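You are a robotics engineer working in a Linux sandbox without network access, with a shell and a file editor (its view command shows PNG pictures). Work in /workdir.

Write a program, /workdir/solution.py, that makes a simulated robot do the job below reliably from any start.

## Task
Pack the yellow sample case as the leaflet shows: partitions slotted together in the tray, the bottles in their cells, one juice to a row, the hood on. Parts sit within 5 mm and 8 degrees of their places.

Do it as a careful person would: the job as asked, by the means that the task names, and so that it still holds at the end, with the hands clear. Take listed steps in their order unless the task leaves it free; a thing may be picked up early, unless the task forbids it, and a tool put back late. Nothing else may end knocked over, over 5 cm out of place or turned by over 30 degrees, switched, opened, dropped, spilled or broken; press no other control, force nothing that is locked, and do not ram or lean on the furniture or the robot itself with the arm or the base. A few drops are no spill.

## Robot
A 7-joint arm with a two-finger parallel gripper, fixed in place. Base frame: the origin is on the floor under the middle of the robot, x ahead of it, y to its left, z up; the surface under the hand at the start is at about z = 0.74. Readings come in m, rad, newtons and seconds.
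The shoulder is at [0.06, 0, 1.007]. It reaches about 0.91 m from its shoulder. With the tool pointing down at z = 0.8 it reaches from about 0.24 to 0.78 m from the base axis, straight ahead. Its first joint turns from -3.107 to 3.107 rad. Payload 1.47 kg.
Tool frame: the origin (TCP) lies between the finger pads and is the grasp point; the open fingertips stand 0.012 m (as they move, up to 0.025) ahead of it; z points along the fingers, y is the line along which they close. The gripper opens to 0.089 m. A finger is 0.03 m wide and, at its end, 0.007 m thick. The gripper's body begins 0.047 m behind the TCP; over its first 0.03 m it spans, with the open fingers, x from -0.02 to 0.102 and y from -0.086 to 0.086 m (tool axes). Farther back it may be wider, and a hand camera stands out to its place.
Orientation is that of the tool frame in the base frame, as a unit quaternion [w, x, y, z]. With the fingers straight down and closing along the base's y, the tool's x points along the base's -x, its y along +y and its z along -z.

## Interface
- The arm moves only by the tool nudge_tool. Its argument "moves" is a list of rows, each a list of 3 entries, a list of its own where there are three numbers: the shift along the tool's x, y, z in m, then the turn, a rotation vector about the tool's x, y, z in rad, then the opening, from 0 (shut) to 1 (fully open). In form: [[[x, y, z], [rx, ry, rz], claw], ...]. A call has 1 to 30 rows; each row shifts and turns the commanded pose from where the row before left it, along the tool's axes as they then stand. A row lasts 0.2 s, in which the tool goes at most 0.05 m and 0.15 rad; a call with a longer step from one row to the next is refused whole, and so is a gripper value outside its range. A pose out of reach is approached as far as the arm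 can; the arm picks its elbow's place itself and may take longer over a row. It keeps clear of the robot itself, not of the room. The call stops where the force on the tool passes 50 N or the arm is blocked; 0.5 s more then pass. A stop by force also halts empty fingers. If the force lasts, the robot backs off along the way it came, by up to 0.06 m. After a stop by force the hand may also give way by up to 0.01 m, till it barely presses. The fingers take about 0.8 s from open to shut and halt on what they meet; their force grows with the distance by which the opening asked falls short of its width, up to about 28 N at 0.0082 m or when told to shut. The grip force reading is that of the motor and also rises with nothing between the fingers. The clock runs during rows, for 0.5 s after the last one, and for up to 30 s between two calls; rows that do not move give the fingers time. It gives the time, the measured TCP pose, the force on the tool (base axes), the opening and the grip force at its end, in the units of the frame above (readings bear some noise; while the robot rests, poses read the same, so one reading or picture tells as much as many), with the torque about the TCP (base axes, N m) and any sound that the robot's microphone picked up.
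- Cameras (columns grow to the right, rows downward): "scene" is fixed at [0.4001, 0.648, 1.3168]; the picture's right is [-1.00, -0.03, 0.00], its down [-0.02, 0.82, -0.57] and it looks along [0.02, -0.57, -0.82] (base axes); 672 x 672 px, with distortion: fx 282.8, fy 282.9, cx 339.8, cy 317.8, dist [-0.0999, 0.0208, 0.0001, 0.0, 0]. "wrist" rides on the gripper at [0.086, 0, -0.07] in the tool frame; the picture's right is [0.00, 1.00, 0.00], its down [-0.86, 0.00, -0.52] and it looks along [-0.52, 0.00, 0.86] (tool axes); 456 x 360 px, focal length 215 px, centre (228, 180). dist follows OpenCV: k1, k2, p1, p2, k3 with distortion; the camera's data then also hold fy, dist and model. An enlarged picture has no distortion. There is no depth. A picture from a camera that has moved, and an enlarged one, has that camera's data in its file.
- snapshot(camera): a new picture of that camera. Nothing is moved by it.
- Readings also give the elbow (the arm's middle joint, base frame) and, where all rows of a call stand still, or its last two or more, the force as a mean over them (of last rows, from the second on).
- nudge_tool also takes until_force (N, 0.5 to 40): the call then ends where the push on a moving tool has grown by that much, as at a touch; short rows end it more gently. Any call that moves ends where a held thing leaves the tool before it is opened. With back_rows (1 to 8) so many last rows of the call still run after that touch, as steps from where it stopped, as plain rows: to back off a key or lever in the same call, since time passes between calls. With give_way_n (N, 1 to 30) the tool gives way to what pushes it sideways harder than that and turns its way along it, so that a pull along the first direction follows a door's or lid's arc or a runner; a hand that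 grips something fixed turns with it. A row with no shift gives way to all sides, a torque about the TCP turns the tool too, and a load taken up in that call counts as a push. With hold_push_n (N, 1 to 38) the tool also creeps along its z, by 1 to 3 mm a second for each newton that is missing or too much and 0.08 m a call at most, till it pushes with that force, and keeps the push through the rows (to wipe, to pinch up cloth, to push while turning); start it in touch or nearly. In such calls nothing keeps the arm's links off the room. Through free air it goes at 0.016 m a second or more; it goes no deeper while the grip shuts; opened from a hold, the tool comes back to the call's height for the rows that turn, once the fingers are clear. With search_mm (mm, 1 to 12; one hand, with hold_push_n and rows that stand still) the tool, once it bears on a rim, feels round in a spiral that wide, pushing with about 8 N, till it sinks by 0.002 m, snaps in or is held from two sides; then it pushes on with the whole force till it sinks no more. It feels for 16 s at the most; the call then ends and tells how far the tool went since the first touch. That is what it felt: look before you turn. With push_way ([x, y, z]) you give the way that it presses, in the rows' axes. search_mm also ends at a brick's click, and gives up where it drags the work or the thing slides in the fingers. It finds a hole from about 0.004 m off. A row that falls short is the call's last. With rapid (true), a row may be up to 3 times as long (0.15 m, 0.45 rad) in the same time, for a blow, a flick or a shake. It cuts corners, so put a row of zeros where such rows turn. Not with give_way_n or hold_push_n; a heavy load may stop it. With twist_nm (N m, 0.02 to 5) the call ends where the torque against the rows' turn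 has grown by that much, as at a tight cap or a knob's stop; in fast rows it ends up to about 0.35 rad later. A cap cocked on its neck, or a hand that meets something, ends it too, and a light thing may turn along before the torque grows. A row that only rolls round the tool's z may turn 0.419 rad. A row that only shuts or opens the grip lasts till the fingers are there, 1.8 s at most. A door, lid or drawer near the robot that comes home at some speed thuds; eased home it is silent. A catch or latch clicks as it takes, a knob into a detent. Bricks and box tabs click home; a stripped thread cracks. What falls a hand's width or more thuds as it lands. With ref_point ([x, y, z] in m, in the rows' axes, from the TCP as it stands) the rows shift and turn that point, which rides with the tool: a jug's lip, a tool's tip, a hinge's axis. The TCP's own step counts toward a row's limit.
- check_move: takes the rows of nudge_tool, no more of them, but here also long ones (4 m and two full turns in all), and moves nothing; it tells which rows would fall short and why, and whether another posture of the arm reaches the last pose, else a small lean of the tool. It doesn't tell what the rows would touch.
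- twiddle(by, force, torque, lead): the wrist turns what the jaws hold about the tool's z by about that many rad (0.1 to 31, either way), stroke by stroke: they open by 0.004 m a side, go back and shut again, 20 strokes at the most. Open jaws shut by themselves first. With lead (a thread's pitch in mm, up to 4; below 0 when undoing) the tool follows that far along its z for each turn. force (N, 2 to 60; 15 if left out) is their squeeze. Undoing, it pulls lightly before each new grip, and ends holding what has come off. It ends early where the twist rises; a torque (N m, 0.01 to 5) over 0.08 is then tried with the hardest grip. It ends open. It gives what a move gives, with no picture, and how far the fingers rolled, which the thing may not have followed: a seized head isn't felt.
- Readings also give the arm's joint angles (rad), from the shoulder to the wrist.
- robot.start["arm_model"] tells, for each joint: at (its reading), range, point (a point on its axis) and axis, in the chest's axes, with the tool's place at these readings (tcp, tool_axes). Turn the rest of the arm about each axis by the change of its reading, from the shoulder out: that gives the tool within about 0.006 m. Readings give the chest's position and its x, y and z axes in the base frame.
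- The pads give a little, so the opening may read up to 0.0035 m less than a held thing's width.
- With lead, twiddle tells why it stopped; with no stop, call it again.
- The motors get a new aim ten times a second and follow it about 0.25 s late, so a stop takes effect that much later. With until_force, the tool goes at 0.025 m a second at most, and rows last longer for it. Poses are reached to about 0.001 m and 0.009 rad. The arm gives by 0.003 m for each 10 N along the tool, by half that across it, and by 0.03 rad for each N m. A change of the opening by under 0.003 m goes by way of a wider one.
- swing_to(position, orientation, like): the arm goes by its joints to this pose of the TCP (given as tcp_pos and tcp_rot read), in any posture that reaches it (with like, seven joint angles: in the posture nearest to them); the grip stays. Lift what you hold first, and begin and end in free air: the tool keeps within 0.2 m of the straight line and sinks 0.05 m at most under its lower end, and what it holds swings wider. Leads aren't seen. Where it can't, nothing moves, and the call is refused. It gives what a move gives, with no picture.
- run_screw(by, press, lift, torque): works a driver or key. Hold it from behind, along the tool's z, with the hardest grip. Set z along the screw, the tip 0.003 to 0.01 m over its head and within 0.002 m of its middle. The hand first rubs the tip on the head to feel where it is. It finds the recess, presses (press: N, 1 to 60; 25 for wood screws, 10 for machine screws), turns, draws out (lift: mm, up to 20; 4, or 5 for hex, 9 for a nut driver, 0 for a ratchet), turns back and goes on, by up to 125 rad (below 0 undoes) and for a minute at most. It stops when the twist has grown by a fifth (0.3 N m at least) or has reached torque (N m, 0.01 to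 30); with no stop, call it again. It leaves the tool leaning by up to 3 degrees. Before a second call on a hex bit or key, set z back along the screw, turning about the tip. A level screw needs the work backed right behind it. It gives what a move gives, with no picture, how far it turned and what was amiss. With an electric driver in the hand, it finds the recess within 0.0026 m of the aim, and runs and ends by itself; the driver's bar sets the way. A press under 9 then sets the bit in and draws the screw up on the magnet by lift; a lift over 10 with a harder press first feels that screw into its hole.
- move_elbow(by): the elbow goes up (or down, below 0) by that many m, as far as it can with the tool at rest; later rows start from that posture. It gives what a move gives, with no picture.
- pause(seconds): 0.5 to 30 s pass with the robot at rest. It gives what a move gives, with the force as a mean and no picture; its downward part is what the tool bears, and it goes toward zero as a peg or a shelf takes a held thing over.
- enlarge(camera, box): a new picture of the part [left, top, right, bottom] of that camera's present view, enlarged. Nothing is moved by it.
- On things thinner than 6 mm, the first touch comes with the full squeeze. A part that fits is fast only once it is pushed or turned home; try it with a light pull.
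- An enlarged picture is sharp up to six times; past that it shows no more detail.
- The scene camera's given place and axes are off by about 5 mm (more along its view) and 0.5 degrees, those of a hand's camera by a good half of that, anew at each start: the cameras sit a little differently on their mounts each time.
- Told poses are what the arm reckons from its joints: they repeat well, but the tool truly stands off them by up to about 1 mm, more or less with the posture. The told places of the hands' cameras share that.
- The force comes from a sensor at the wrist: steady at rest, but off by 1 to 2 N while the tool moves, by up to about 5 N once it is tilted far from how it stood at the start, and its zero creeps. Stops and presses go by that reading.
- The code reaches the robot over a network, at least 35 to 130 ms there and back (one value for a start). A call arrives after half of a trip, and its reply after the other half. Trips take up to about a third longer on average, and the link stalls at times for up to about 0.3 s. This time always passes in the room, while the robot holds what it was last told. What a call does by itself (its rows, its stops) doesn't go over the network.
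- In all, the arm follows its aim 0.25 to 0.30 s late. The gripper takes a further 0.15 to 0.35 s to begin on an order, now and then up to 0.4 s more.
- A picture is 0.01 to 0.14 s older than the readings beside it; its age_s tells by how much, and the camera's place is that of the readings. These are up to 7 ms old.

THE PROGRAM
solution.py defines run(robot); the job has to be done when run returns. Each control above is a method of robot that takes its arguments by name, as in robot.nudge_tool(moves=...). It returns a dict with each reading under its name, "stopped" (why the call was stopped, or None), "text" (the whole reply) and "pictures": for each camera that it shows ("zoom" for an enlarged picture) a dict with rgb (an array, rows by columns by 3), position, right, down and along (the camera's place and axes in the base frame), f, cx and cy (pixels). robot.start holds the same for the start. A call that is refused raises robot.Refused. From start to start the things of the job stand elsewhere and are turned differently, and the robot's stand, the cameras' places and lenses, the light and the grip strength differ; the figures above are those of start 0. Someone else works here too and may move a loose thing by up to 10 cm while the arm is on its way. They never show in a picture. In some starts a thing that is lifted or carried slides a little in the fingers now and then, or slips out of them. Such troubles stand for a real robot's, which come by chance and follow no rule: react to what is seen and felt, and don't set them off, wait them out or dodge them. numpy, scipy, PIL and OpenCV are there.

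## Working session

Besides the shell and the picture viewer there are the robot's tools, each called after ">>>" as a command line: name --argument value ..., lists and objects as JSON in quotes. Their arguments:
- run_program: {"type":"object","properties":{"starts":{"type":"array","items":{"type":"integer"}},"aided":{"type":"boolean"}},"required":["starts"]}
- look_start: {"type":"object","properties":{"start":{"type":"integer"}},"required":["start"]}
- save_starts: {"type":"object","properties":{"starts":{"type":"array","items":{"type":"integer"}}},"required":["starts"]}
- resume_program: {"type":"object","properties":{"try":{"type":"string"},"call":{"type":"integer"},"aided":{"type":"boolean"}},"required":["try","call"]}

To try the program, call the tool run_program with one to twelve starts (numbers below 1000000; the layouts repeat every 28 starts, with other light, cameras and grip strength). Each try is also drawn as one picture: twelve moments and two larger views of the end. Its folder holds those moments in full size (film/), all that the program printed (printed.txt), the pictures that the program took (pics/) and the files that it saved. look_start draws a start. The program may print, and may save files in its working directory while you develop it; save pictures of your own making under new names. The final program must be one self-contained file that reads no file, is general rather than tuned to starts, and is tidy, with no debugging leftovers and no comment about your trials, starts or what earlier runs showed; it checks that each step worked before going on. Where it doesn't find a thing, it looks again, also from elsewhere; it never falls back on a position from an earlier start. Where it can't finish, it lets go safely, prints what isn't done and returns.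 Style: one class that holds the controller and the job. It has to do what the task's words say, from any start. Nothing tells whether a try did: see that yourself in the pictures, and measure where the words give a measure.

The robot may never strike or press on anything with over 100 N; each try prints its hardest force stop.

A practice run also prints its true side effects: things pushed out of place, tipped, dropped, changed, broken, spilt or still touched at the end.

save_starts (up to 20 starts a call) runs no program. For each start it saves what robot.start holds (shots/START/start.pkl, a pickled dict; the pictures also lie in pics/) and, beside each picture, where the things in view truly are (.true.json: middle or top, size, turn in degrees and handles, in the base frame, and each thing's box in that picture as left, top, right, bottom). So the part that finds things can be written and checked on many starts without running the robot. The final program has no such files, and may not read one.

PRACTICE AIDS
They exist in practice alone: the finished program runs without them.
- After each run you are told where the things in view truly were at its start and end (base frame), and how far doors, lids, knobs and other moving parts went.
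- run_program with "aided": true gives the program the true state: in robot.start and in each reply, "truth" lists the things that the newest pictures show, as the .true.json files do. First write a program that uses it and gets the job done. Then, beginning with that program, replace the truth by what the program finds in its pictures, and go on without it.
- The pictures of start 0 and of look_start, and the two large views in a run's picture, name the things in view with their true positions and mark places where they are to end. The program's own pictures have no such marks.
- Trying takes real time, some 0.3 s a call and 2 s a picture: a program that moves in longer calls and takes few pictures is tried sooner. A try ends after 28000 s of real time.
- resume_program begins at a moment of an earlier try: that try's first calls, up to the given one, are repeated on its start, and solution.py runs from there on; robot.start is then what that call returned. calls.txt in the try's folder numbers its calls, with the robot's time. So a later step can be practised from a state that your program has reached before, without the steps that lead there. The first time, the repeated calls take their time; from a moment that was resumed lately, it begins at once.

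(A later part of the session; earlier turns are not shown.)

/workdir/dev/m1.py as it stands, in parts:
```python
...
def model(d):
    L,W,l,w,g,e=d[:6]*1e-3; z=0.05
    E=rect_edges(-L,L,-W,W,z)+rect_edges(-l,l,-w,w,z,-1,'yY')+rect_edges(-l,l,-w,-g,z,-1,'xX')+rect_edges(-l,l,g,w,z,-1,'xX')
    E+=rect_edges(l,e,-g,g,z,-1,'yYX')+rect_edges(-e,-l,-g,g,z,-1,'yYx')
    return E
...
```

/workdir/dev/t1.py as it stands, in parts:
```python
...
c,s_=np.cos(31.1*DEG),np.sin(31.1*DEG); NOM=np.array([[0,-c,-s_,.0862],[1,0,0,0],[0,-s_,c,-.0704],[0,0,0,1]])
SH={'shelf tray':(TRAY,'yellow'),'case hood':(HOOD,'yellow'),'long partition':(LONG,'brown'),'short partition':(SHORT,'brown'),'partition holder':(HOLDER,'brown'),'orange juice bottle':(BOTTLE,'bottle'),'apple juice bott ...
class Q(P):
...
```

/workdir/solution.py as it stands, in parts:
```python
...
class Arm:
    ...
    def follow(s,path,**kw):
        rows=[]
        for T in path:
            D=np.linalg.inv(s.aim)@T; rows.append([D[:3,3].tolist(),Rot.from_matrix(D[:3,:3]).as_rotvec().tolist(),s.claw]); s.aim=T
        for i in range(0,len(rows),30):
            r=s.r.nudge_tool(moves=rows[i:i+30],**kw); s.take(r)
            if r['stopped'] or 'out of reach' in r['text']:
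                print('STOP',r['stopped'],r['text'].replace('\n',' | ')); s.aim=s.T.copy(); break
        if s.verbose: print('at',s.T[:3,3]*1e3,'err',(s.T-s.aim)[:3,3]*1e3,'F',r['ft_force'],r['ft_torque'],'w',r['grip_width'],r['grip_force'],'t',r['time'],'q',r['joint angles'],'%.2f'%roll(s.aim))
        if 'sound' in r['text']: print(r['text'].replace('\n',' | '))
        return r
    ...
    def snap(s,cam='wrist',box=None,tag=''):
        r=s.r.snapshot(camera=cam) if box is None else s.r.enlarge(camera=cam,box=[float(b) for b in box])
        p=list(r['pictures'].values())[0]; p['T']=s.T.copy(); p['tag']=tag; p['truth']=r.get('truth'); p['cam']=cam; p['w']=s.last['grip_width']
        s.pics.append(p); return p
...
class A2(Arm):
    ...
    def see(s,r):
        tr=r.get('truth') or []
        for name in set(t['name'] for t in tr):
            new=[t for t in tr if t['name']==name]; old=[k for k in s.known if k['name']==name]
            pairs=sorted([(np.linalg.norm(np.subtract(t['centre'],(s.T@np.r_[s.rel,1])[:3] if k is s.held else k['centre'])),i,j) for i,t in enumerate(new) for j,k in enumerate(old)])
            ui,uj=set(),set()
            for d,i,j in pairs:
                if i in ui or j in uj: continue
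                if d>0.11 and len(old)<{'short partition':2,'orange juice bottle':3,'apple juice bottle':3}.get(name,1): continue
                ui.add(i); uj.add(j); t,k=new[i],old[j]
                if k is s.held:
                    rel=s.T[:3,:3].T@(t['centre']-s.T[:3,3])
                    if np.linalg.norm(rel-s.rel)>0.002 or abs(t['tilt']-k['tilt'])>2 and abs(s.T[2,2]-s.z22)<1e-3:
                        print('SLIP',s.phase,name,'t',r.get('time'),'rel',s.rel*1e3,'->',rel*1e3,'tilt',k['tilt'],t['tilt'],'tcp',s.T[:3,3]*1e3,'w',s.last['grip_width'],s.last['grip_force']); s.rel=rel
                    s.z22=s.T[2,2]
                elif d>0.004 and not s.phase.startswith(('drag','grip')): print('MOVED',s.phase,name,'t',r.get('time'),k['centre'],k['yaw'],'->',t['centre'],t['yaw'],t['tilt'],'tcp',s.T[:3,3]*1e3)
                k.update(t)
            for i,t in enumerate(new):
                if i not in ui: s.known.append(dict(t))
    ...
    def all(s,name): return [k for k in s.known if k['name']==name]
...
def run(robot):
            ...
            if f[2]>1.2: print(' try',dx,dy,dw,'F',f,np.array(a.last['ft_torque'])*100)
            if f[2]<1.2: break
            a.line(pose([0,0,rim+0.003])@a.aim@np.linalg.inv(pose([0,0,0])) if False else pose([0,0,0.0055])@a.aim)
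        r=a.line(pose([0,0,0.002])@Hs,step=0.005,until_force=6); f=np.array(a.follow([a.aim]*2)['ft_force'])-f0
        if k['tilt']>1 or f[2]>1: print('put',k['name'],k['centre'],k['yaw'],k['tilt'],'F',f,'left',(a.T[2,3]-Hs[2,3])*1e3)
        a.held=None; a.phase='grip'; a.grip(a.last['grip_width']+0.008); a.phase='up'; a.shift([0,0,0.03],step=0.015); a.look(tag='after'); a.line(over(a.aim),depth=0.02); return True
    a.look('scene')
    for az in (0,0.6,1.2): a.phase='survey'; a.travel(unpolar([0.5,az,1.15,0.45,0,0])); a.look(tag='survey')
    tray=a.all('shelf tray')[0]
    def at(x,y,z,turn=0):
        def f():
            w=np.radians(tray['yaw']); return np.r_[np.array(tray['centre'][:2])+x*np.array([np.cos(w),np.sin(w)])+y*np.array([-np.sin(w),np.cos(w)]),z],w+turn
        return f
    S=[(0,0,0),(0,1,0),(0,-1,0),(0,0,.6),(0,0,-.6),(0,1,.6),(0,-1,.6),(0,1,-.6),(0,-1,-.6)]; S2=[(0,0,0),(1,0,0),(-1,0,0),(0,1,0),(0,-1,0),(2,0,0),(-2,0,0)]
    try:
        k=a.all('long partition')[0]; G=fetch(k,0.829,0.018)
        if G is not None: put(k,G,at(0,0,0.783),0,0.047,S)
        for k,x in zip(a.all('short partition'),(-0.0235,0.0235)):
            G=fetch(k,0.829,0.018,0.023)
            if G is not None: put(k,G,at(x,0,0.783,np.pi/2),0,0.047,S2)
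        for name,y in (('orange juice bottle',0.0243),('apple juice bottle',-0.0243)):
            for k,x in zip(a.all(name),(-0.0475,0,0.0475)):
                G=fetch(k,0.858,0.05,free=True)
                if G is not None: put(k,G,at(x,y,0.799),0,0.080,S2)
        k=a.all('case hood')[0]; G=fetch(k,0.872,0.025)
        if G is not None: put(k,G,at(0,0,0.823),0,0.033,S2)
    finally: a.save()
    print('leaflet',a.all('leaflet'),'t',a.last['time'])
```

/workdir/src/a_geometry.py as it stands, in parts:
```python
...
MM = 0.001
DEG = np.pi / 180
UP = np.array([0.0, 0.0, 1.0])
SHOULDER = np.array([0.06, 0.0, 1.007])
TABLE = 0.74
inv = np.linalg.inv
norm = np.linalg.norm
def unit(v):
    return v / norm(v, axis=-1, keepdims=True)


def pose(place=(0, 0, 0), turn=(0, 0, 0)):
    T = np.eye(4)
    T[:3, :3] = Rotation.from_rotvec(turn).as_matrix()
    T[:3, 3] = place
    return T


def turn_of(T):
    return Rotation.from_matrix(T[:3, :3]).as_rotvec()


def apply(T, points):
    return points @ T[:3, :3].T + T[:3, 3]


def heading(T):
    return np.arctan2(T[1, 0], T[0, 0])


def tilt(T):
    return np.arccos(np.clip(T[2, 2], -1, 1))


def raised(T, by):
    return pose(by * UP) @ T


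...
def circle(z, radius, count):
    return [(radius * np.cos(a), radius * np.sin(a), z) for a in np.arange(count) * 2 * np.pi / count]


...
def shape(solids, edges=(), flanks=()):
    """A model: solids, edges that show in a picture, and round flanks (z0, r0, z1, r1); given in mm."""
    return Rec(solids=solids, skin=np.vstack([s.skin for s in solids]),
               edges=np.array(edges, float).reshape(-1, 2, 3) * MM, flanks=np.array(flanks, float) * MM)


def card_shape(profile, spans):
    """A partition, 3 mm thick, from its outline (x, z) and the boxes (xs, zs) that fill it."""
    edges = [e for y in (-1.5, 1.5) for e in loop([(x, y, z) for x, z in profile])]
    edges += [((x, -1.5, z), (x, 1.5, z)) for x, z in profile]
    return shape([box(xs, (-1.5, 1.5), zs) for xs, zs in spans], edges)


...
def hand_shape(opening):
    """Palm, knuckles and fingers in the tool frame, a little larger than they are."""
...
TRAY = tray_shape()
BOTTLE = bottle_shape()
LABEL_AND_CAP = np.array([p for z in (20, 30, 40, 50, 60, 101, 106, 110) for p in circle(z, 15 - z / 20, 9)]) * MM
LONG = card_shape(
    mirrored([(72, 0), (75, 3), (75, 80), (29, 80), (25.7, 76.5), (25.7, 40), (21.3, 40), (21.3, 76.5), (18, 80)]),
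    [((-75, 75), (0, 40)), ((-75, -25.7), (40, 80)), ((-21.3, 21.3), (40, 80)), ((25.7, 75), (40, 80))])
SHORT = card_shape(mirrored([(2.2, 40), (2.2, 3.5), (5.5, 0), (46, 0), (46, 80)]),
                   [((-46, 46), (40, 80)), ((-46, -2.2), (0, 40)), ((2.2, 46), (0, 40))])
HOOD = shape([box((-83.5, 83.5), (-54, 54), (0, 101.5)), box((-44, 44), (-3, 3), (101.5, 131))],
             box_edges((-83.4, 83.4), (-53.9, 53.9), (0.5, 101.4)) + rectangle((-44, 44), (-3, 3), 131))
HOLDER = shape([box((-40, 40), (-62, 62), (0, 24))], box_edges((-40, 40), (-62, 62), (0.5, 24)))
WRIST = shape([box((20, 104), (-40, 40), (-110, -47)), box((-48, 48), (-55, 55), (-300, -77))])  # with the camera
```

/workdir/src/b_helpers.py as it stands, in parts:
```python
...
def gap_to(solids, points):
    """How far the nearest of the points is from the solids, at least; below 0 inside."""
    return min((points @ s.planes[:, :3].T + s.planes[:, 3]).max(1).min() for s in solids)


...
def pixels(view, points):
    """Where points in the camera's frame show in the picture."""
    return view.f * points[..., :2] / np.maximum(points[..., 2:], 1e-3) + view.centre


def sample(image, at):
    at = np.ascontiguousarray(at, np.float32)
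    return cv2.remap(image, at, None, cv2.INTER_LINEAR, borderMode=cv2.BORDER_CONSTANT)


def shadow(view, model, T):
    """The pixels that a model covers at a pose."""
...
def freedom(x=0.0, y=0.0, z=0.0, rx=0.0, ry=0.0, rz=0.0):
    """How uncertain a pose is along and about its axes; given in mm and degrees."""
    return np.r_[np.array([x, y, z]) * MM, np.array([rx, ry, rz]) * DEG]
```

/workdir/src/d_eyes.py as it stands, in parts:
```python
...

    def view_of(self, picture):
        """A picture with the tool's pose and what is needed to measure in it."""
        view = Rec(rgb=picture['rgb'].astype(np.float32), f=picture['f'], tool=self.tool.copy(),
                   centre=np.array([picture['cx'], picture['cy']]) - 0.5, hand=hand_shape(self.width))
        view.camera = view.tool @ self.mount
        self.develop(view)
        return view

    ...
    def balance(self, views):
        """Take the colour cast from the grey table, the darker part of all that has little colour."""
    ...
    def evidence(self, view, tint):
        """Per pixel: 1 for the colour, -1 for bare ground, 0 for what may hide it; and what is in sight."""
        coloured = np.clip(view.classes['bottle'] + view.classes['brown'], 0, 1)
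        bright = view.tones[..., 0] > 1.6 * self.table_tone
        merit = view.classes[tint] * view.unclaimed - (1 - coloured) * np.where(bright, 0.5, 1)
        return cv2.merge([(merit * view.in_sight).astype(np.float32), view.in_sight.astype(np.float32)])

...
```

```bash
cd /workdir; cat >> src/b_helpers.py <<'E'


def hand(place, yaw, lean=0.0):
    """A downward tool pose with the camera on the side `yaw`; the fingers point out that way by `lean`."""
    return pose(place, (0, 0, yaw)) @ pose(turn=(np.pi, 0, 0)) @ pose(turn=(0, lean, 0))


def upright(T):
    return pose(T[:3, 3], (0, 0, heading(T)))


def bearing(place):
    return np.arctan2(place[1] - SHOULDER[1], place[0] - SHOULDER[0])


def stretch(T):
    """How far upper arm and forearm have to span for a tool pose; they can span 0.649."""
    wrist = T[:3, 3] - 0.247 * T[:3, 2] - SHOULDER
    along = wrist @ T[:3, 2]
    return np.hypot(norm(wrist - along * T[:3, 2]) - 0.076, along)


def roll(T):
    """About the last joint's angle: 0 with the camera on the far side of the hand."""
    out = T[:3, :3].T @ (T[:3, 3] - SHOULDER)
    return -np.arctan2(out[1], out[0])


def polar(T):
    """A tool pose as radius, bearing, height, outward and sideways slant, and roll."""
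    turn = bearing(T[:3, 3])
    slant = pose(turn=(0, 0, -turn))[:3, :3] @ T[:3, 2]
    return np.array([norm(T[:2, 3] - SHOULDER[:2]), turn, T[2, 3], slant[0], slant[1], roll(T)])


def from_polar(state):
    radius, turn, height, out, side, rolled = state
    place = np.array([SHOULDER[0] + radius * np.cos(turn), SHOULDER[1] + radius * np.sin(turn), height])
    z = pose(turn=(0, 0, turn))[:3, :3] @ np.array([out, side, -np.sqrt(1 - out ** 2 - side ** 2)])
    far = unit(np.cross(z, np.cross(place - SHOULDER, z)))
    x = np.cos(rolled) * far + np.sin(rolled) * np.cross(z, far)
    return np.vstack([np.stack([x, np.cross(z, x), z, place], axis=1), [0, 0, 0, 1]])


def between(A, B, step):
    """Poses on the straight way from A to B, close enough to each other for one row."""
    shift, turn = B[:3, 3] - A[:3, 3], turn_of(B @ inv(A))
    count = int(max(norm(shift) / step, norm(turn) / min(0.12, 6 * step + 0.03)) + 0.999) or 1
    return [pose(A[:3, 3] + t * shift, t * turn) @ pose(-A[:3, 3]) @ A for t in np.arange(1, count + 1) / count]
E
cat > src/c_arm.py <<'E'


class CasePacker:
    """Controller and job. A step that goes wrong raises RuntimeError; the job then looks afresh and goes on."""

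    MOUNT = pose((0.0862, 0, -0.0704), (0, -31.1 * DEG, 0)) @ pose(turn=(0, 0, np.pi / 2))  # camera on the tool
    PAD = 12 * MM  # from the tool's origin to where the pads bear
    CARRY = 1.01  # tool height at which a held part passes over everything of the job
    SPAN = 0.641  # the most that the arm is asked to stretch
    FAST, GENTLE, CREEP = 0.035, 0.012, 0.0015  # way per row: in free air, among things, into a fit

    def __init__(self, robot):
        self.robot = robot
        self.random = np.random.default_rng(0)
        self.mount = self.MOUNT.copy()
        self.gain = np.ones(3, np.float32)
        self.table_tone = None
        self.overview = []
        self.claw = 1.0
        self.held = self.grip = None
        self.take_readings(robot.start)

        def part(name, model, tint, **more):
            return Rec(name=name, shape=model, tint=tint, T=None, packed=False, **more)

        def card(name, model, slot, offset, seat, gates):
            return part(name, model, 'brown', slot=pose((0, slot * MM, 6 * MM)), seat=seat, gates=gates,
                        pad=(offset * MM, 0, 64 * MM), width=3 * MM, free=freedom(4, 0.6, 4, 0.3, 3, 0.3))

        def bottle(name, colour, x, y):
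            return part(name, BOTTLE, 'bottle', colour=colour, seat=pose((x * MM, y * MM, 3 * MM)),
                        gates=(0.080, 0.047), pad=(0, 0, 103 * MM), width=28 * MM, free=freedom(3, 0.7, 4, 1.5, 3))

        # seat: the part's pose in the tray; gates: heights over the seat at which its foot passes a rim;
        # pad: where it is gripped; width: its width there; free: how it can slide in the fingers.
        self.tray = part('tray', TRAY, 'yellow')
        self.holder = part('holder', HOLDER, 'brown', home=None)
        self.cards = [card('long partition', LONG, 48, 0, pose((0, 0, 3 * MM)), (0.047,))] + [
            card('short partition', SHORT, slot, -24, pose((x * MM, 0, 3 * MM), (0, 0, np.pi / 2)), (0.080, 0.047))
            for slot, x in ((0, 23.5), (-48, -23.5))]
        self.bottles = [bottle(name, colour, x, y)
                        for name, colour, y in (('orange bottle', 'orange', 24.25), ('apple bottle', 'green', -24.25))
                        for x in (-47.6, 0, 47.6)]
        self.hood = part('hood', HOOD, 'yellow', seat=pose((0, 0, 18.5 * MM)), gates=(0.065, 0.0315),
                         pad=(0, 0, 118 * MM), width=6 * MM, free=freedom(3, 0.6, 4, 0.5, 3, 0.5))
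        self.steps = self.cards + self.bottles + [self.hood]

    def known(self):
        """The things whose places are known; what is held or packed goes with the hand or the tray."""
        for part in self.steps:
            if part.packed and self.tray.T is not None:
                part.T = self.tray.T @ part.seat
        return [p for p in [self.tray, self.holder] + self.steps if p.T is not None]

    # ---------------------------------------------------------------- moving

    def take_readings(self, reply):
        w, x, y, z = reply['tcp_rot']
        self.tool = pose(reply['tcp_pos'], Rotation.from_quat([x, y, z, w]).as_rotvec())
        self.width = max(reply['grip_width'], 0.0)
        self.force = np.array(reply['ft_force'])
        if self.held:
            self.held.T = self.tool @ self.grip

    def send(self, rows, **limits):
        """One call to the arm. Tells whether it ran to its end."""
        reply = self.robot.nudge_tool(moves=[[list(map(float, shift)), list(map(float, turn)), self.claw]
                                             for shift, turn in rows], **limits)
        self.take_readings(reply)
        if self.held and (self.width < 0.5 * self.held.width or 'left the tool' in (reply['stopped'] or '')):
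            part, self.held = self.held, None
            part.T = None
            raise RuntimeError(f'the {part.name} slipped out of the fingers')
        return not reply['stopped']

    def follow(self, path, **limits):
        """Take the tool through the poses. Tells whether it got through without being stopped."""
        path = [P for A, B in zip([self.tool] + path, path) for P in between(A, B, 0.04)]
        for first in range(0, len(path), 30):
            chunk = path[first:first + 30]
            steps = [inv(A) @ B for A, B in zip([self.tool] + chunk, chunk)]
            if not self.send([(D[:3, 3], turn_of(D)) for D in steps], **limits):
                return False
            miss = inv(self.tool) @ chunk[-1]
            if norm(miss[:3, 3]) > 8 * MM or norm(turn_of(miss)) > 0.03:
                raise RuntimeError('the arm fell short of a pose')
        return True

    def in_reach(self, T):
        """The pose, slanted outward about the held part's foot if the arm can't reach it as it is."""
        pivot = (T @ self.grip if self.held else T)[:3, 3]
        nudge = pose(pivot, 0.004 * unit(np.cross(pivot - SHOULDER, UP))) @ pose(-pivot)
        for _ in range(250):
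            if stretch(T) <= self.SPAN:
                break
            T = nudge @ T
        return T

    def feel(self, T, step, force):
        """Go straight toward a pose until the push grows by that force. Tells whether the tool got there."""
        return self.follow([self.in_reach(P) for P in between(self.tool, T, step)], until_force=force)

    def line(self, T, step=FAST):
        if not self.follow([self.in_reach(P) for P in between(self.tool, T, step)]):
            raise RuntimeError('the arm met something on its way')

    def rise(self):
        if self.tool[2, 3] < self.CARRY - 0.01:
            self.line(raised(self.tool, self.CARRY - self.tool[2, 3]), self.GENTLE if self.held else self.FAST)

    def travel(self, T):
        """Swing round the robot to a pose over the work, drawing in on the way to pass before the leaflet."""
        self.rise()
        start, end = polar(self.tool), polar(T)
        end[2] = max(end[2], self.CARRY)
        corners = np.array([start, start, end, end])
        if abs(end[1] - start[1]) > 0.2:
            corners[1:3, 0] = np.minimum(corners[1:3, 0], 0.58)
        path = []
        for a, b in zip(corners, corners[1:]):
            d = b - a
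            count = int(max(norm(d[:3] * [1, a[0], 1]) / self.FAST, (abs(d[5] - d[1]) + norm(d[3:5])) / 0.11) + 0.99)
            path += [self.in_reach(from_polar(a + d * (k + 1) / count)) for k in range(count)]
        if not self.follow(path):
            raise RuntimeError('the arm met something on its way')

    def go(self, T):
        """Get to a pose: straight if it is near, else over the top of everything."""
        D = inv(self.tool) @ T
        if norm(T[:2, 3] - self.tool[:2, 3]) > 0.07 or norm(turn_of(D)) > 0.5:
            self.travel(T)
        self.line(T)

    def rest(self):
        """Let the arm settle. Gives the upward force on the tool."""
        self.send([((0, 0, 0), (0, 0, 0))] * 2)
        return self.force[2]

    def set_opening(self, width):
        self.claw = float(np.clip(width / 0.089, 0, 1))
        self.send([((0, 0, 0), (0, 0, 0))])

    def grasp(self, part, grip, width):
        """Shut the fingers on a part that will then sit at `grip` in the tool's frame."""
        self.set_opening(0)
        self.rest()
        if not 0.5 * width < self.width < width + 3 * MM:
            self.set_opening(self.width + 0.025)
            raise RuntimeError(f'the fingers missed the {part.name}')
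        self.held, self.grip = part, grip
        part.T = self.tool @ grip

    def release(self, play=0.010):
        self.held = None
        self.set_opening(self.width + play)
E
python - <<'E'
s=open('/workdir/src/d_eyes.py').read()
s=s.replace('''    def view_of(self, picture):''','''    def snap(self, points=None):
        """A picture from the hand's camera, enlarged round the points if some are given."""
        if points is None:
            return self.view_of(self.robot.snapshot(camera='wrist')['pictures']['wrist'])
        lens = self.robot.start['pictures']['wrist']
        size = np.array(lens['rgb'].shape[1::-1], float)
        at = pixels(Rec(f=lens['f'], centre=[lens['cx'], lens['cy']]), apply(inv(self.tool @ self.mount), points))
        low, high = at.min(0).clip(0, size), at.max(0).clip(0, size)
        half = size / 2 * np.clip(((high - low + 30) / size).max(), 1 / 5, 1)
        middle = ((low + high) / 2).clip(half, size - half)
        window = np.r_[middle - half, middle + half].round().tolist()
        return self.view_of(self.robot.enlarge(camera='wrist', box=window)['pictures']['zoom'])

    def view_of(self, picture):''')
s=s.replace("(1 - coloured) * np.where(bright, 0.5, 1)","(1 - coloured) * np.where(bright, 0.6, 1.5)")
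s+='''
    # ---------------------------------------------------------------- finding the things

    def sweep(self):
        """Pictures straight down from an arc over the table, each way for as long as things lie ahead."""
        views, first = {}, np.clip(bearing(self.tool[:3, 3]), -0.6, 1.5)
        for way in (1, -1):
            for k in range(0, 7 * way, way):
                if not -1.2 < first + 0.42 * k < 2.2:
                    break
                if k not in views:
                    self.travel(from_polar([0.5, first + 0.42 * k, 1.15, 0.45, 0, 0]))
                    view = views[k] = self.snap()
                    view.in_sight = ~shadow(view, view.hand, view.tool)
                    if self.held:
                        view.in_sight &= ~cv2.dilate(shadow(view, self.held.shape, self.held.T).astype(np.uint8),
                                                     np.ones((41, 41))).astype(bool)
                rgb = views[k].rgb
                vivid = (rgb.min(2) < 0.5 * rgb.max(2)) & (rgb[..., 2] < rgb[..., 1]) & (rgb[..., 1] > 50)
                left, right = np.array_split(vivid & views[k].in_sight, 2, axis=1)
                if (left if way > 0 else right).sum() < 60 and k != 0:
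                    break
        return list(views.values())

    def survey(self):
        """Find everything that stands on the table, the big things first."""
        if not self.held:
            self.set_opening(0.089)
        views = self.overview = self.sweep()
        self.balance(views)
        for view in views:
            view.unclaimed = np.ones(view.in_sight.shape, np.float32)

        def claim(parts):
            for part, view in product(parts, views):
                view.unclaimed[shadow(view, part.shape, part.T)] = 0

        def find(part, points, least):
            T, merit = self.seek(points, part.tint, views)
            if part.T is not None and T[:2, 0] @ part.T[:2, 0] < 0 and part.shape is not HOLDER:
                T = T @ pose(turn=(0, 0, np.pi))
            part.T = T if merit > least else None
            return merit > least

        if self.held is not self.hood and find(self.hood, HOOD.skin, 0.5):
            claim([self.hood])
        if find(self.tray, TRAY.skin, 0.15):
            claim([p for p in self.known() if p.packed or p is self.tray])
        racked = self.racked()
        if find(self.holder, np.vstack([HOLDER.skin] + [apply(c.slot, c.shape.skin) for c in racked]), 0.15):
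            for card in racked:
                card.T = self.holder.T @ card.slot
            claim([self.holder] + racked)
        for bottle in self.bottles:
            if not bottle.packed and bottle is not self.held:
                finds = [(*self.seek(apply(rest, LABEL_AND_CAP), bottle.colour, views), rest)
                         for rest in (np.eye(4), LYING)]
                T, merit, rest = max(finds, key=lambda found: found[1])
                bottle.T = T @ rest if merit > 0.12 else None
                claim([bottle] if merit > 0.12 else [])

    def racked(self):
        return [card for card in self.cards if not card.packed and card is not self.held]

    def on_table(self, points):
        """Whether the overview shows the dark table top, and nothing pale, beneath all of these points."""
        ground = (points * [1, 1, 0] + TABLE * UP)[None]
        pale = dark = 0
        for view in self.overview:
            bare = view.in_sight & (view.classes['bottle'] + view.classes['brown'] < 0.3)
            bright = view.tones[..., 0] > 1.6 * self.table_tone
            at = pixels(view, apply(inv(view.camera), ground))
            pale += sample(np.float32(bare & bright), at)
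            dark += sample(np.float32(bare & ~bright), at)
        return bool((pale <= 0.3 * dark + 0.3).all() and np.mean(dark > 0.5) > 0.4)

    def look_at(self, parts, T):
        """An enlarged picture of the parts from a tool pose."""
        self.go(T)
        self.rest()
        return self.snap(np.vstack([apply(p.T, p.shape.skin) for p in parts]))

    def fit_on_table(self, part, views, doubt):
        """Refine where a thing stands or lies, given in mm how far off it may be. Tells whether it is there."""
        before = part.T
        frame = pose(apply(part.T, part.shape.skin).mean(0))
        turns = part.shape is not BOTTLE or tilt(part.T) > 1
        if self.fit(part, views, freedom(doubt, doubt, rz=0.5 * doubt * turns), frame) > 0.6:
            return True
        part.T = before
        return False

    def calibrate(self):
        """Find how the camera sits on the hand from pictures of the tray from all round."""
        middle = self.tray.T[:3, 3]
        views = []
        for turn, height in ((-1.4, 0.20), (0, 0.28), (0, 0.17), (1.4, 0.20)):
            T = hand(middle + height * UP, bearing(middle) + turn) @ pose((-0.02, 0, 0))
            views.append(self.look_at([self.tray], T))
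            if not self.fit_on_table(self.tray, views[-1:], 7):
                raise RuntimeError('the tray is not where it was')
        self.mount = self.MOUNT.copy()
        if self.fit(self.tray, views, freedom(4, 4, rz=1), mount_free=freedom(3, 3, 3, 0.3, 0.3, 0.3)) < 0.7:
            self.mount = self.MOUNT.copy()
            raise RuntimeError('the pictures of the tray disagree')
'''
open('/workdir/src/d_eyes.py','w').write(s)
s=open('/workdir/src/a_geometry.py').read()
s=s.replace("LONG = card_shape(","LYING = pose((-56 * MM, 0, 21 * MM), (0, np.pi / 2, 0))  # a bottle on its side, cap along x\nLONG = card_shape(")
open('/workdir/src/a_geometry.py','w').write(s)
E
cat > src/e_job.py <<'E'

    # ---------------------------------------------------------------- planning

    def clearance(self, T, opening, but):
        """The room between the hand at a pose and the known things, but for the given ones."""
        solids = hand_shape(opening).solids + WRIST.solids
        near = [p for p in self.known() if not any(p is q for q in but) and norm(p.T[:2, 3] - T[:2, 3]) < 0.4]
        return min([gap_to(solids, apply(inv(T) @ p.T, p.shape.skin)) for p in near], default=1.0)

    def room_for(self, model, T, but):
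        """The room between a model at a pose and the known things, but for the given ones."""
        return min(gap_to(model.solids, apply(inv(T) @ p.T, p.shape.skin))
                   for p in self.known() if not any(p is q for q in but))

    def can_reach(self, T, lift):
        return stretch(raised(T, lift)) < self.SPAN - 0.003 and abs(roll(T)) < 2.3

    @staticmethod
    def turns_of(part, T):
        """The poses in which a part looks the same as at T."""
        if part.shape is BOTTLE:
            return [pose(T[:3, 3], (0, 0, bearing(T[:3, 3]) + a)) for a in np.arange(-4, 5) * np.pi / 8]
        return [T, T @ pose(turn=(0, 0, np.pi))]

    def hold_on(self, part, lean):
        """The tool's pose in the part's frame for a grip with that lean."""
        return hand(part.pad, 0, lean) @ pose((0, 0, -self.PAD))

    def plan_grip(self, part, T):
        """The least leaning grip that the arm can reach both on the part at T and at its seat, with room
        for the hand. Gives the part's pose, turned with x toward the camera, and the hold; or None."""
        seats = self.turns_of(part, self.tray.T @ part.seat)
        entry = part.gates[-1 if part is self.hood else 0] + 0.005
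        plans = []
        for turned in self.turns_of(part, upright(T)):
            for lean in np.arange(0, 46 if part.shape is BOTTLE else 17, 2) * DEG:
                hold = self.hold_on(part, lean)
                if self.can_reach(turned @ hold, 0.025) and any(self.can_reach(S @ hold, entry) for S in seats):
                    room = self.clearance(turned @ hold, part.width + 0.024, [part, self.holder] + self.racked())
                    cost = lean + 0.1 * abs(roll(turned @ hold)) + 30 * max(0, 0.008 - room)
                    plans.append((cost, turned, hold))
                    break
        return min(plans, key=lambda plan: plan[0])[1:] if plans else None

    def free_spots(self, part, hold, rest=np.eye(4)):
        """Poses, the nearest first, in which a part can be set on bare table with that hold."""
        spots = [from_polar([r, turn, TABLE, 0, 0, 0])[:3, 3]
                 for r in np.arange(0.38, 0.67, 0.03) for turn in np.arange(-0.9, 2.0, 0.06)]
        rim = np.array(circle(0, 0.03 + norm(apply(rest, part.shape.skin)[:, :2], axis=1).max(), 12))
        for spot in sorted(spots, key=lambda s: norm(s[:2] - self.tool[:2, 3])):
            if self.room_for(part.shape, pose(spot) @ rest, [part]) < 0.025 or not self.on_table(spot + rim):
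                continue
            for turn in np.array([0, 1, -1, 2, -2, 3, -3, 4, -4, 5, -5, 6]) * np.pi / 6:
                T = pose(spot, (0, 0, bearing(spot) + turn)) @ rest
                if self.room_for(part.shape, T, [part]) > 0.025 and self.hand_fits(T @ hold, part):
                    yield T

    def hand_fits(self, T, part):
        """Whether the open hand can be at a low pose: in reach, over the table and clear of other things."""
        body = apply(T, WRIST.skin)
        low = body[body[:, 2] < TABLE + 0.08]
        return (self.can_reach(T, 0.04) and body[:, 2].min() > TABLE + 0.012
                and self.clearance(T, part.width + 0.035, [part]) > 0.004
                and (not len(low) or self.on_table(low[norm(low[:, :2], axis=1) > 0.55]) if
                     (norm(low[:, :2], axis=1) > 0.55).any() else True))

    # ---------------------------------------------------------------- taking a part

    def locate(self, part):
        """Look closely at a loose part, from where the hand will take it."""
        if part.T is None or self.tray.T is None or (part.tint == 'brown' and self.holder.T is None):
            raise RuntimeError(f'the {part.name} or the tray was not found')
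        plan = self.plan_grip(part, part.T) if tilt(part.T) < 1 else None
        top = apply(part.T, part.shape.skin).mean(0) * [1, 1, 0] + UP * apply(part.T, part.shape.skin)[:, 2].max()
        if plan:
            over = raised(plan[0] @ plan[1], 0.075)
        else:
            yaw = min(self.turns_of(part, upright(part.T)), key=lambda T: abs(roll(hand(top, heading(T)))))
            over = hand(top * [1, 1, 0] + UP * (TABLE + 0.18), heading(yaw))
        if part.tint == 'brown':
            self.locate_rack(part, over)
        elif not self.fit_on_table(part, [self.look_at([part], over)], 7):
            raise RuntimeError(f'the {part.name} is not where it was')

    def locate_rack(self, card, over):
        things = [self.holder] + self.racked()
        views = [self.look_at(things, over @ pose((0, side, 0))) for side in (-0.028, 0.028)]
        if not self.fit_on_table(self.holder, views, 6):
            raise RuntimeError('the holder is not where it was')
        if self.holder.home is None:
            self.holder.home = self.holder.T
        for other in self.racked():
            other.T = self.holder.T @ other.slot
        for other in sorted(self.racked(), key=lambda c: c is card):
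            support = self.fit(other, views, freedom(6, 0.8, 0.3, 2.5, 0.2, 0.7))
        if support < 0.6:
            raise RuntimeError(f'the {card.name} is not in its slot')

    def take(self, part):
        """Grip a part that has just been located."""
        plan = self.plan_grip(part, part.T)
        if plan is None:
            raise RuntimeError(f'the {part.name} is out of reach')
        T, hold = plan
        self.set_opening(part.width + 0.024)
        self.go(raised(T @ hold, 0.045))
        if not self.feel(T @ hold, self.GENTLE, 6):
            raise RuntimeError(f'the fingers met something beside the {part.name}')
        slid = (inv(T @ hold) @ self.tool)[:3, 3] * [1, 0, 1]
        self.grasp(part, inv(hold @ pose(slid)), part.width)

    def way_free(self, shift):
        """Whether the holder, with its partitions, can be pushed that far over the table."""
        rack = [self.holder] + [card for card in self.cards if not card.packed]
        rim = apply(pose(shift) @ self.holder.T, np.array(list(product((-0.04, 0.04), (-0.062, 0.062), [0]))))
        return self.on_table(rim) and all(self.room_for(p.shape, pose(t * shift) @ p.T, rack) > 0.004
                                          for p in rack for t in (0.25, 0.5, 0.75, 1))

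    def push_holder(self, shift):
        """Slide the holder across its slots by the partition that is in the fingers."""
        if not self.feel(pose(shift) @ self.tool, 0.005, 8):
            raise RuntimeError('the holder sticks')
        for thing in [self.holder] + self.racked():
            thing.T = pose(shift) @ thing.T

    def draw_holder_in(self):
        """Draw the holder toward the robot until every partition in it can be reached."""
        across = self.holder.T[:3, 1] * np.sign(self.holder.T[:3, 1] @ (SHOULDER - self.holder.T[:3, 3]))
        nearest = min(self.racked(), key=lambda card: norm(card.T[:3, 3] - SHOULDER))
        for way in np.arange(0.01, 0.16, 0.005):
            if all(self.plan_grip(card, pose((way - 0.006) * across) @ card.T) for card in self.racked()):
                break
        if not self.way_free(way * across):
            raise RuntimeError('the holder is out of reach and there is no room to draw it in')
        self.locate(nearest)
        self.take(nearest)
        self.push_holder(way * across)
        self.release(0.02)
        self.line(raised(self.tool, 0.06), self.GENTLE)

    def fetch(self, part):
        """Find a part, make it ready to be taken if need be, and lift it."""
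        self.locate(part)
        if part.shape is BOTTLE and tilt(part.T) > 1:
            self.stand_up(part)
            self.locate(part)
        if part.tint == 'brown' and not self.plan_grip(part, part.T):
            self.draw_holder_in()
            self.locate(part)
        self.take(part)
        if part.tint == 'brown' and not self.racked():
            back = self.holder.T[:3, 1] * (self.holder.T[:3, 1] @ (self.holder.home - self.holder.T)[:3, 3])
            if norm(back) > 0.015 and self.way_free(back):
                self.push_holder(back)
        self.line(raised(self.tool, 0.025), self.GENTLE)
        self.rise()

    # ---------------------------------------------------------------- putting a part in

    def seat_pose(self, part, height):
        """The tool pose that holds the part straight, that high over its seat."""
        poses = [raised(S, height) @ inv(self.grip) for S in self.turns_of(part, self.tray.T @ part.seat)]
        return min(poses, key=lambda T: abs(roll(T)) + 100 * max(0, stretch(T) - self.SPAN))

    def aim(self, part, height, doubt):
        """Hold the part over its seat and measure both it and the tray. Gives how far it is off."""
        T = self.seat_pose(part, height)
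        if part is self.hood:  # it hides the tray unless it is drawn back
            edge = apply(T @ self.grip, np.array([0.0835, 0, 0.1015]))
            camera = T @ self.mount
            ray = unit(edge - camera[:3, 3]) + unit(camera[:3, :3] @ [0, -0.8, 1])
            seen = camera[:3, 3] + ray * (TABLE + 0.05 - camera[2, 3]) / ray[2]
            T = pose(apply(T @ self.grip, np.array([0.072, 0, 0])) * [1, 1, 0] - seen * [1, 1, 0]) @ T
        views = [self.look_at([self.tray, part], T)]
        if part.shape is not BOTTLE:
            end = part.shape.skin[part.shape.skin[:, 0] > part.shape.skin[:, 0].max() - 0.012]
            rim = TRAY.skin[(apply(inv(self.tool) @ self.tray.T, TRAY.skin)[:, 0] > 0.08) & (TRAY.skin[:, 2] > 0.04)]
            views.append(self.snap(apply(self.tray.T, rim) if part is self.hood and len(rim) else apply(part.T, end)))
        in_hand = self.fit(part, views, part.free, self.tool @ pose((0, 0, self.PAD))) > 0.5
        if not in_hand:
            raise RuntimeError(f'the {part.name} has shifted too far in the fingers')
        self.grip = inv(self.tool) @ part.T
        if not self.fit_on_table(self.tray, views, doubt):
            raise RuntimeError('the tray is not where it was')

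    def lower_in(self, part):
        """Lower the held part into its seat, feeling at each rim whether it passes. Tells whether it is home."""
        self.line(self.seat_pose(part, part.gates[0] + 0.005), self.GENTLE)
        self.rest()
        self.line(self.seat_pose(part, part.gates[0] + 0.005), self.GENTLE)
        unloaded = self.rest()
        for gate in part.gates:
            if not (self.feel(self.seat_pose(part, gate + 0.004), 0.005, 4)
                    and self.feel(self.seat_pose(part, gate - 0.004), self.CREEP, 4)
                    and self.rest() < unloaded + 1.5):
                return False
        if self.feel(self.seat_pose(part, 0.006), 0.005, 4):
            self.feel(self.seat_pose(part, -0.002), self.CREEP, 3)
        return part.T[2, 3] < TABLE + part.seat[2, 3] + 0.009

    def put_in(self, part):
        """Carry the held part to the tray and seat it."""
        above = max(part.gates[0] + 0.03, 0.125 - part.seat[2, 3])
        self.aim(part, above, 6)
        for _ in range(4):
            self.aim(part, above if part is self.hood else part.gates[0] + 0.012, 2)
            if self.lower_in(part):
                self.release()
                self.line(raised(self.tool, 0.04), self.GENTLE)
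                return
            self.line(raised(self.tool, TABLE + part.seat[2, 3] + above - part.T[2, 3]), self.GENTLE)
        raise RuntimeError(f'the {part.name} does not go in')

    def check_seat(self, part):
        """Look whether the part that was let go sits in its place."""
        T = raised(self.tool, 0.04) @ pose((0, 0.03 * (part.tint == 'brown'), 0))
        view = self.look_at([self.tray, part], T)
        if part is not self.hood:
            self.fit_on_table(self.tray, [view], 3)
        part.T = seat = self.tray.T @ part.seat
        support = self.fit(part, [view], freedom(1.5, 1.5, 3, 2, 2, 1 * (part.shape is not BOTTLE)))
        off = apply(inv(seat) @ part.T, np.array([0, 0, 0.04])) - [0, 0, 0.04]
        if support < 0.5 or norm(off) > 0.004 or tilt(part.T) > 5 * DEG:
            raise RuntimeError(f'the {part.name} does not sit right')
        part.packed = True

    # ---------------------------------------------------------------- the job

    def pack(self, part):
        if self.held is not part:
            self.fetch(part)
        self.put_in(part)
        self.check_seat(part)

    def persist(self, step, *what):
        """Do a step; after a mishap, get clear, look at everything again and try anew."""
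        for tries_left in range(5, -1, -1):
            try:
                return step(*what)
            except RuntimeError as mishap:
                if not tries_left:
                    raise
                print(f'{mishap}; looking again')
                self.survey()

    def run(self):
        try:
            self.rise()
            start = polar(self.tool)
            self.travel(from_polar(np.r_[start[:5], np.clip(start[5], -1.5, 1.5)]))
            self.take_readings(self.robot.move_elbow(by=0.1))
            self.survey()
            self.persist(self.calibrate)
            for part in self.steps:
                self.persist(self.pack, part)
            self.rise()
        except (RuntimeError, self.robot.Refused) as failure:
            print(f'Stopped: {failure}. Not packed:', ', '.join(p.name for p in self.steps if not p.packed))


def run(robot):
    CasePacker(robot).run()
E
cat > src/z_debug.py <<'E'


import pickle, traceback
np.set_printoptions(suppress=True, precision=1, linewidth=200)
LOG = open('log.txt', 'w')
def log(*a): print(*a, file=LOG, flush=True)
NAMES = {'tray': 'shelf tray', 'hood': 'case hood', 'holder': 'partition holder', 'orange bottle': 'orange juice bottle', 'apple bottle': 'apple juice bottle'}
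class Debug(CasePacker):
    pics = []; fits = []; truth = []; time = 0; last = None
    def take_readings(self, reply):
        super().take_readings(reply); self.truth = reply.get('truth') or self.truth; self.time = reply['time']; self.last = reply
        if reply.get('stopped') or 'out of reach' in reply.get('text', '') or 'sound' in reply.get('text', ''):
            log('   t%.0f' % self.time, [l[:90] for l in reply['text'].split('\n') if l.startswith(('stopped', 'out of', 'sound'))], self.tool[:3, 3] * 1e3, self.force)
    def view_of(self, p):
        v = super().view_of(p); v.n = len(self.pics)
        self.pics.append(dict(rgb=p['rgb'], f=p['f'], cx=p['cx'], cy=p['cy'], T=self.tool.copy(), w=self.width, truth=self.truth, mount=self.mount.copy(), gain=self.gain, time=self.time)); return v
    def err(self, part):
        c = [t for t in self.truth if t['name'] == NAMES.get(part.name, part.name)]
        if not c or part.T is None: return ''
        mid = apply(part.T, np.array([0, 0, c[0]['size'][2] / 2])); t = min(c, key=lambda t: norm(t['centre'] - mid))
        return 'ERR %s yaw %.1f tilt %.1f/%d' % (part.T[:3, :3].T @ (mid - t['centre']) * 1e3, 0 if part.shape is BOTTLE else (heading(part.T) / DEG - t['yaw'] + 90) % 180 - 90, tilt(part.T) / DEG, t['tilt'])
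    def fit(self, part, views, free, frame=None, mount_free=freedom()):
        T0 = part.T.copy(); r = super().fit(part, views, free, frame, mount_free); D = inv(T0) @ part.T
        K = self.known()
        self.fits.append(dict(name=part.name, T0=T0, T=part.T.copy(), views=[v.n for v in views], free=free, frame=frame, support=r, held=part is self.held, mount=self.mount.copy(), others=[(p.name, p.T.copy()) for p in K if p is not part]))
        log('  f%d t%.0f' % (len(self.fits) - 1, self.time), part.name, 'HELD' if part is self.held else '', [v.n for v in views], '%.2f' % r, 'd', D[:3, 3] * 1e3, turn_of(D) / DEG, self.err(part)); return r
    def seek(self, points, tint, views):
        T, m = super().seek(points, tint, views); self.merits.append('%s %.2f' % (tint[0], m)); return T, m
    def survey(self):
        self.merits = []; super().survey(); log('SURVEY', [v.n for v in self.overview], self.merits)
        log('  ', [(p.name[:5], None if p.T is None else (p.T[:2, 3] * 1e3).round().astype(int).tolist(), p.T is not None and tilt(p.T) > 1) for p in [self.tray, self.holder] + self.steps if not p.packed])
    def calibrate(self):
        super().calibrate(); D = inv(self.MOUNT) @ self.mount; log('MOUNT', D[:3, 3] * 1e3, turn_of(D) * 1e3)
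    def rest(self):
        r = super().rest()
        if self.held and self.held.T[2, 3] < 0.86 and self.tray.T is not None and norm(self.held.T[:2, 3] - self.tray.T[:2, 3]) < .08:
            D = inv(self.tray.T @ self.held.seat) @ self.held.T; log('   at', D[:3, 3] * 1e3, 'yaw %.2f tilt %.2f' % ((heading(D) / DEG + 90) % 180 - 90, tilt(D) / DEG), 'F', self.force)
        return r
    def lower_in(self, part):
        r = super().lower_in(part); log('  lower_in', r, 'left %.1f' % ((part.T[2, 3] - TABLE - part.seat[2, 3]) * 1e3), self.force)
        if not r: print('blocked:', part.name)
        return r
    def pack(self, part):
        log('PACK', part.name, 't%.0f' % self.time)
        try: super().pack(part)
        except Exception as e: log('TROUBLE', repr(e), traceback.format_exc().count('\n'), [l.split()[-1] for l in traceback.format_exc().split('\n') if 'File' in l]); raise
    def grasp(self, part, grip, width):
        super().grasp(part, grip, width); log('  grasp', part.name, 'lean %.0f roll %.2f stretch %.3f w %.1f' % (180 - tilt(self.tool) / DEG, roll(self.tool), stretch(self.tool), self.width * 1e3), self.last['joint angles'])
def run(robot):
    d = Debug(robot)
    try: d.run()
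    finally:
        for p in d.pics: p['rgb'] = cv2.imencode('.png', p['rgb'])[1]
        pickle.dump(dict(pics=d.pics, fits=d.fits), open('dbg.pkl', 'wb'))
E
cat > mk.sh <<'E'
#!/bin/sh
cd /workdir; cat src/a_*.py src/b_*.py src/c_*.py src/d_*.py src/e_*.py > final.py
if [ "$1" = final ]; then cp final.py solution.py; else cat final.py src/z_debug.py > solution.py; fi
python -c "import solution"
E
chmod +x mk.sh; ./mk.sh; python -c "
from final import *
print(CasePacker.MOUNT.round(3))"
```

```text
[[ 0.    -0.856 -0.517  0.086]
 [ 1.     0.     0.     0.   ]
 [ 0.    -0.517  0.856 -0.07 ]
 [ 0.     0.     0.     1.   ]]
```

>>> run_program --starts '[107]' --aided true

```text
start 107: the program ran to its end; ended at 579 s after 468 calls; force stops 0; side effects: jc long is still touched; picture: runs/015_start107/film.png
truly, at the start (base frame, m): shelf tray middle [0.568, 0.236, 0.765], turned 51.0 degrees; long partition middle [0.504, 0.541, 0.786], turned -53.0 degrees; short partition middle [0.428, 0.483, 0.786], turned -53.0 degrees; short partition middle [0.466, 0.512, 0.786], turned -53.0 degrees; orange juice bottle middle [0.473, 0.097, 0.796], turned -157.0 degrees; orange juice bottle middle [0.549, 0.39, 0.796], turned 130.0 degrees; orange juice bottle middle [0.651, 0.508, 0.796], turned 117.0 degrees; apple juice bottle middle [0.389, 0.08, 0.796], turned -110.0 degrees; apple juice bottle middle [0.631, 0.369, 0.796], turned 168.0 degrees; apple juice bottle middle [0.414, 0.264, 0.796], turned -96.0 degrees; case hood middle [0.55, -0.046, 0.805], turned 178.0 degrees; partition holder middle [0.465, 0.512, 0.752], turned -53.0 degrees
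truly, at the end (base frame, m): shelf tray middle [0.549, 0.224, 0.765], turned 46.0 degrees; long partition middle [0.549, 0.224, 0.896], turned -134.0 degrees; short partition middle [0.428, 0.483, 0.786], turned -53.0 degrees; short partition middle [0.466, 0.512, 0.786], turned -53.0 degrees; orange juice bottle middle [0.473, 0.097, 0.796], turned -157.0 degrees; orange juice bottle middle [0.549, 0.39, 0.796], turned 130.0 degrees; orange juice bottle middle [0.651, 0.508, 0.796], turned 117.0 degrees; apple juice bottle middle [0.389, 0.08, 0.796], turned -110.0 degrees; apple juice bottle middle [0.631, 0.369, 0.796], turned 168.0 degrees; apple juice bottle middle [0.414, 0.264, 0.796], turned -96.0 degrees; case hood middle [0.55, -0.046, 0.805], turned 178.0 degrees; leaflet middle [0.829, 0.295, 0.873], turned -97.0 degrees; partition holder middle [0.464, 0.511, 0.752], turned -53.0 degrees
blocked: long partition
blocked: long partition
blocked: long partition
blocked: long partition
the long partition does not go in; looking again
blocked: long partition
blocked: long partition
blocked: long partition
blocked: long partition
the long partition does not go in; looking again
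blocked: long partition
blocked: long partition
blocked: long partition
blocked: long partition
the long partition does not go in; looking again
blocked: long partition
blocked: long partition
blocked: long partition
blocked: long partition
the long partition does not go in; looking again
blocked: long partition
blocked: long partition
blocked: long partition
blocked: long partition
the long partition does not go in; looking again
blocked: long partition
blocked: long partition
blocked: long partition
blocked: long partition
Stopped: the long partition does not go in. Not packed: long partition, short partition, short partition, orange bottle, orange bottle, orange bottle, apple bottle, apple bottle, apple bottle, hood
```

```bash
cd /workdir; head -50 runs/015_start107/log.txt | cut -c1-200
```

```text
   t3 ['out of reach, approached as far as the arm can: row 1'] [ 421.2  303.9 1086.3] [ 0.   0.  -0.3]
SURVEY [0, 1, 2, 3, 4, 5, 6] ['y 0.93', 'y 0.76', 'b 0.81', 'o 0.89', 'o 0.11', 'o 0.85', 'o 0.27', 'o 0.81', 'o 0.00', 'g 0.56', 'g 0.00', 'g 0.55', 'g 0.00', 'g 0.54', 'g 0.00']
   [('tray', [562, 233], np.False_), ('holde', [464, 510], np.False_), ('long ', [502, 539], np.False_), ('short', [464, 510], np.False_), ('short', [425, 482], np.False_), ('orang', [643, 502], np.Fa
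  f0 t32 tray  [7] 0.78 d [-5.2 -1.8  0. ] [ 0.   0.  -1.8] ERR [ 0.9 -4.6  0. ] yaw -0.2 tilt 0.0/0
  f1 t38 tray  [8] 0.63 d [1.6 6.5 0. ] [0.  0.  0.2] ERR [2.4 1.9 0. ] yaw -0.0 tilt 0.0/0
  f2 t41 tray  [9] 0.81 d [-0.9  1.1  0. ] [ 0.   0.  -0.2] ERR [1.5 3.  0. ] yaw -0.2 tilt 0.0/0
  f3 t48 tray  [10] 0.70 d [-4.1  1.9  0. ] [0.  0.  0.1] ERR [-2.6  4.9  0. ] yaw -0.1 tilt 0.0/0
  f4 t48 tray  [7, 8, 9, 10] 0.96 d [ 3.2 -5.1  0. ] [ 0.  0. -0.] ERR [ 0.6 -0.2  0. ] yaw -0.2 tilt 0.0/0
MOUNT [-3.1 -1.4  4.9] [8.4 0.4 0.1]
PACK long partition t48
  f5 t58 holder  [11, 12] 0.86 d [-0.2  1.7  0. ] [0.  0.  0.4] ERR [ 0.4 -0.3  0. ] yaw 0.2 tilt 0.0/0
  f6 t58 short partition  [11, 12] 0.93 d [ 0.  -0.4 -0. ] [-2.2  0.  -0. ] ERR [-0.1  0.  -0.1] yaw 0.2 tilt 2.2/2
  f7 t58 short partition  [11, 12] 0.97 d [ 0.2 -0.7 -0.1] [-2.3  0.  -0. ] ERR [-0.  -0.4 -0.2] yaw 0.2 tilt 2.3/2
  f8 t58 long partition  [11, 12] 0.90 d [ 0.1 -0.3  0.1] [-2.2  0.   0. ] ERR [-0.   0.3  0. ] yaw 0.2 tilt 2.2/2
  grasp long partition lean 0 roll -1.34 stretch 0.626 w 2.7 [0.764, 1.019, 0.243, 0.929, -0.216, 1.218, -1.253]
  f9 t77 long partition HELD [13, 14] 0.96 d [ 0.7  0.1 10.7] [-0.5  0.8  0.2] ERR [ 0.8  0.6 10.8] yaw 0.1 tilt 0.9/0
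  f10 t77 tray  [13, 14] 1.00 d [ 0.2 -0.4  0. ] [0.  0.  0.1] ERR [ 0.8 -0.6  0. ] yaw -0.1 tilt 0.0/0
   at [-0.3  0.2 59.5] yaw 0.04 tilt 0.17 F [ 0.1  0.1 -0.1]
  f11 t80 long partition HELD [15, 16] 0.92 d [ 1.2 -0.1  0.4] [-0.  -0.7  0.1] ERR [ 1.8  0.2 10.8] yaw 0.1 tilt 0.8/1
  f12 t80 tray  [15, 16] 0.98 d [-0.3  0.3  0. ] [ 0.  0. -0.] ERR [ 0.5 -0.3  0. ] yaw -0.1 tilt 0.0/0
   at [-0.7  0.5 51.6] yaw -0.34 tilt 0.24 F [-0.3  0.  -0.2]
   at [ 0.3 -0.6 51.7] yaw 0.17 tilt 0.26 F [ 0.   0.  -0.1]
   at [ 0.3  0.6 42. ] yaw -0.24 tilt 0.17 F [-0.1  0.1 -0.1]
   t90 ['stopped in row 8: the force on the tool changed by as much as was asked; the commanded pos'] [567.5 234.  818.6] [-0.2 -0.2  0.6]
  lower_in False left 10.9 [-0.2 -0.2  0.6]
   at [-0.  -0.1 58.7] yaw 0.27 tilt 0.17 F [-0.2  0.1 -0.2]
  f13 t94 long partition HELD [17, 18] 0.92 d [ 0.5 -0.1 -0.3] [-0.  -0.4  0. ] ERR [ 1.3  0.3 10.4] yaw 0.2 tilt 0.2/0
  f14 t94 tray  [17, 18] 0.96 d [1.5 0.4 0. ] [ 0.   0.  -0.4] ERR [-0.2 -0.3  0. ] yaw 0.5 tilt 0.0/0
   at [-0.1  0.1 52.5] yaw 0.23 tilt 0.22 F [0.5 0.4 1.2]
   at [ 0.3 -0.5 51.3] yaw -0.28 tilt 0.44 F [ 0.2 -0.1 -0.1]
   at [-0.5 -0.  43.2] yaw -0.28 tilt 0.21 F [0. 0. 0.]
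   t104 ['stopped in row 8: the force on the tool changed by as much as was asked; the commanded pos'] [567.2 233.1 818.8] [-0.5 -0.3  1.2]
  lower_in False left 10.8 [-0.5 -0.3  1.2]
   at [-0.  -0.2 59.1] yaw -0.38 tilt 0.13 F [ 0.   0.  -0.1]
  f15 t109 long partition HELD [19, 20] 0.94 d [-1.7 -0.1  0.4] [0.  1.1 0. ] ERR [ 0.5  0.3 11.5] yaw 0.1 tilt 1.2/1
  f16 t109 tray  [19, 20] 0.97 d [ 1.7 -0.2  0. ] [ 0.   0.  -0.2] ERR [ 0.1 -0.4  0. ] yaw 0.3 tilt 0.0/0
   at [ 0.3  0.3 52.3] yaw 0.35 tilt 0.09 F [ 0.  -0.1  0. ]
   at [-0.3 -0.1 51.4] yaw -0.16 tilt 0.09 F [-0.1  0.1 -0.2]
   at [-0.6  0.2 42.8] yaw 0.10 tilt 0.19 F [ 0.1  0.1 -0.2]
   t119 ['stopped in row 8: the force on the tool changed by as much as was asked; the commanded pos'] [565.  232.4 818.7] [ 0.1 -0.2  0. ]
  lower_in False left 11.1 [ 0.1 -0.2  0. ]
   at [-1.4  0.7 59.4] yaw 0.10 tilt 0.27 F [ 0.2 -0.1 -0.1]
  f17 t124 long partition HELD [21, 22] 0.93 d [-0.2  0.   0.1] [0.  0.3 0. ] ERR [ 0.4  0.6 11.5] yaw 0.4 tilt 0.1/1
  f18 t124 tray  [21, 22] 0.96 d [ 0.2 -0.8  0. ] [ 0.   0.  -0.2] ERR [-0.4 -0.5  0. ] yaw 0.1 tilt 0.0/0
   at [ 0.7 -0.6 51.6] yaw -0.19 tilt 0.06 F [0.  0.  0.1]
   at [ 0.4  0.4 51.7] yaw -0.19 tilt 0.06 F [-0.1 -0.1  0. ]
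   at [-0.6  0.2 43. ] yaw -0.08 tilt 0.44 F [ 0.  -0.1 -0.1]
   t133 ['stopped in row 8: the force on the tool changed by as much as was asked; the commanded pos'] [564.6 232.7 818.8] [0.3 0.2 0.1]
  lower_in False left 11.3 [0.3 0.2 0.1]
TROUBLE RuntimeError('the long partition does not go in') 10 ['pack', 'pack', 'put_in']
```

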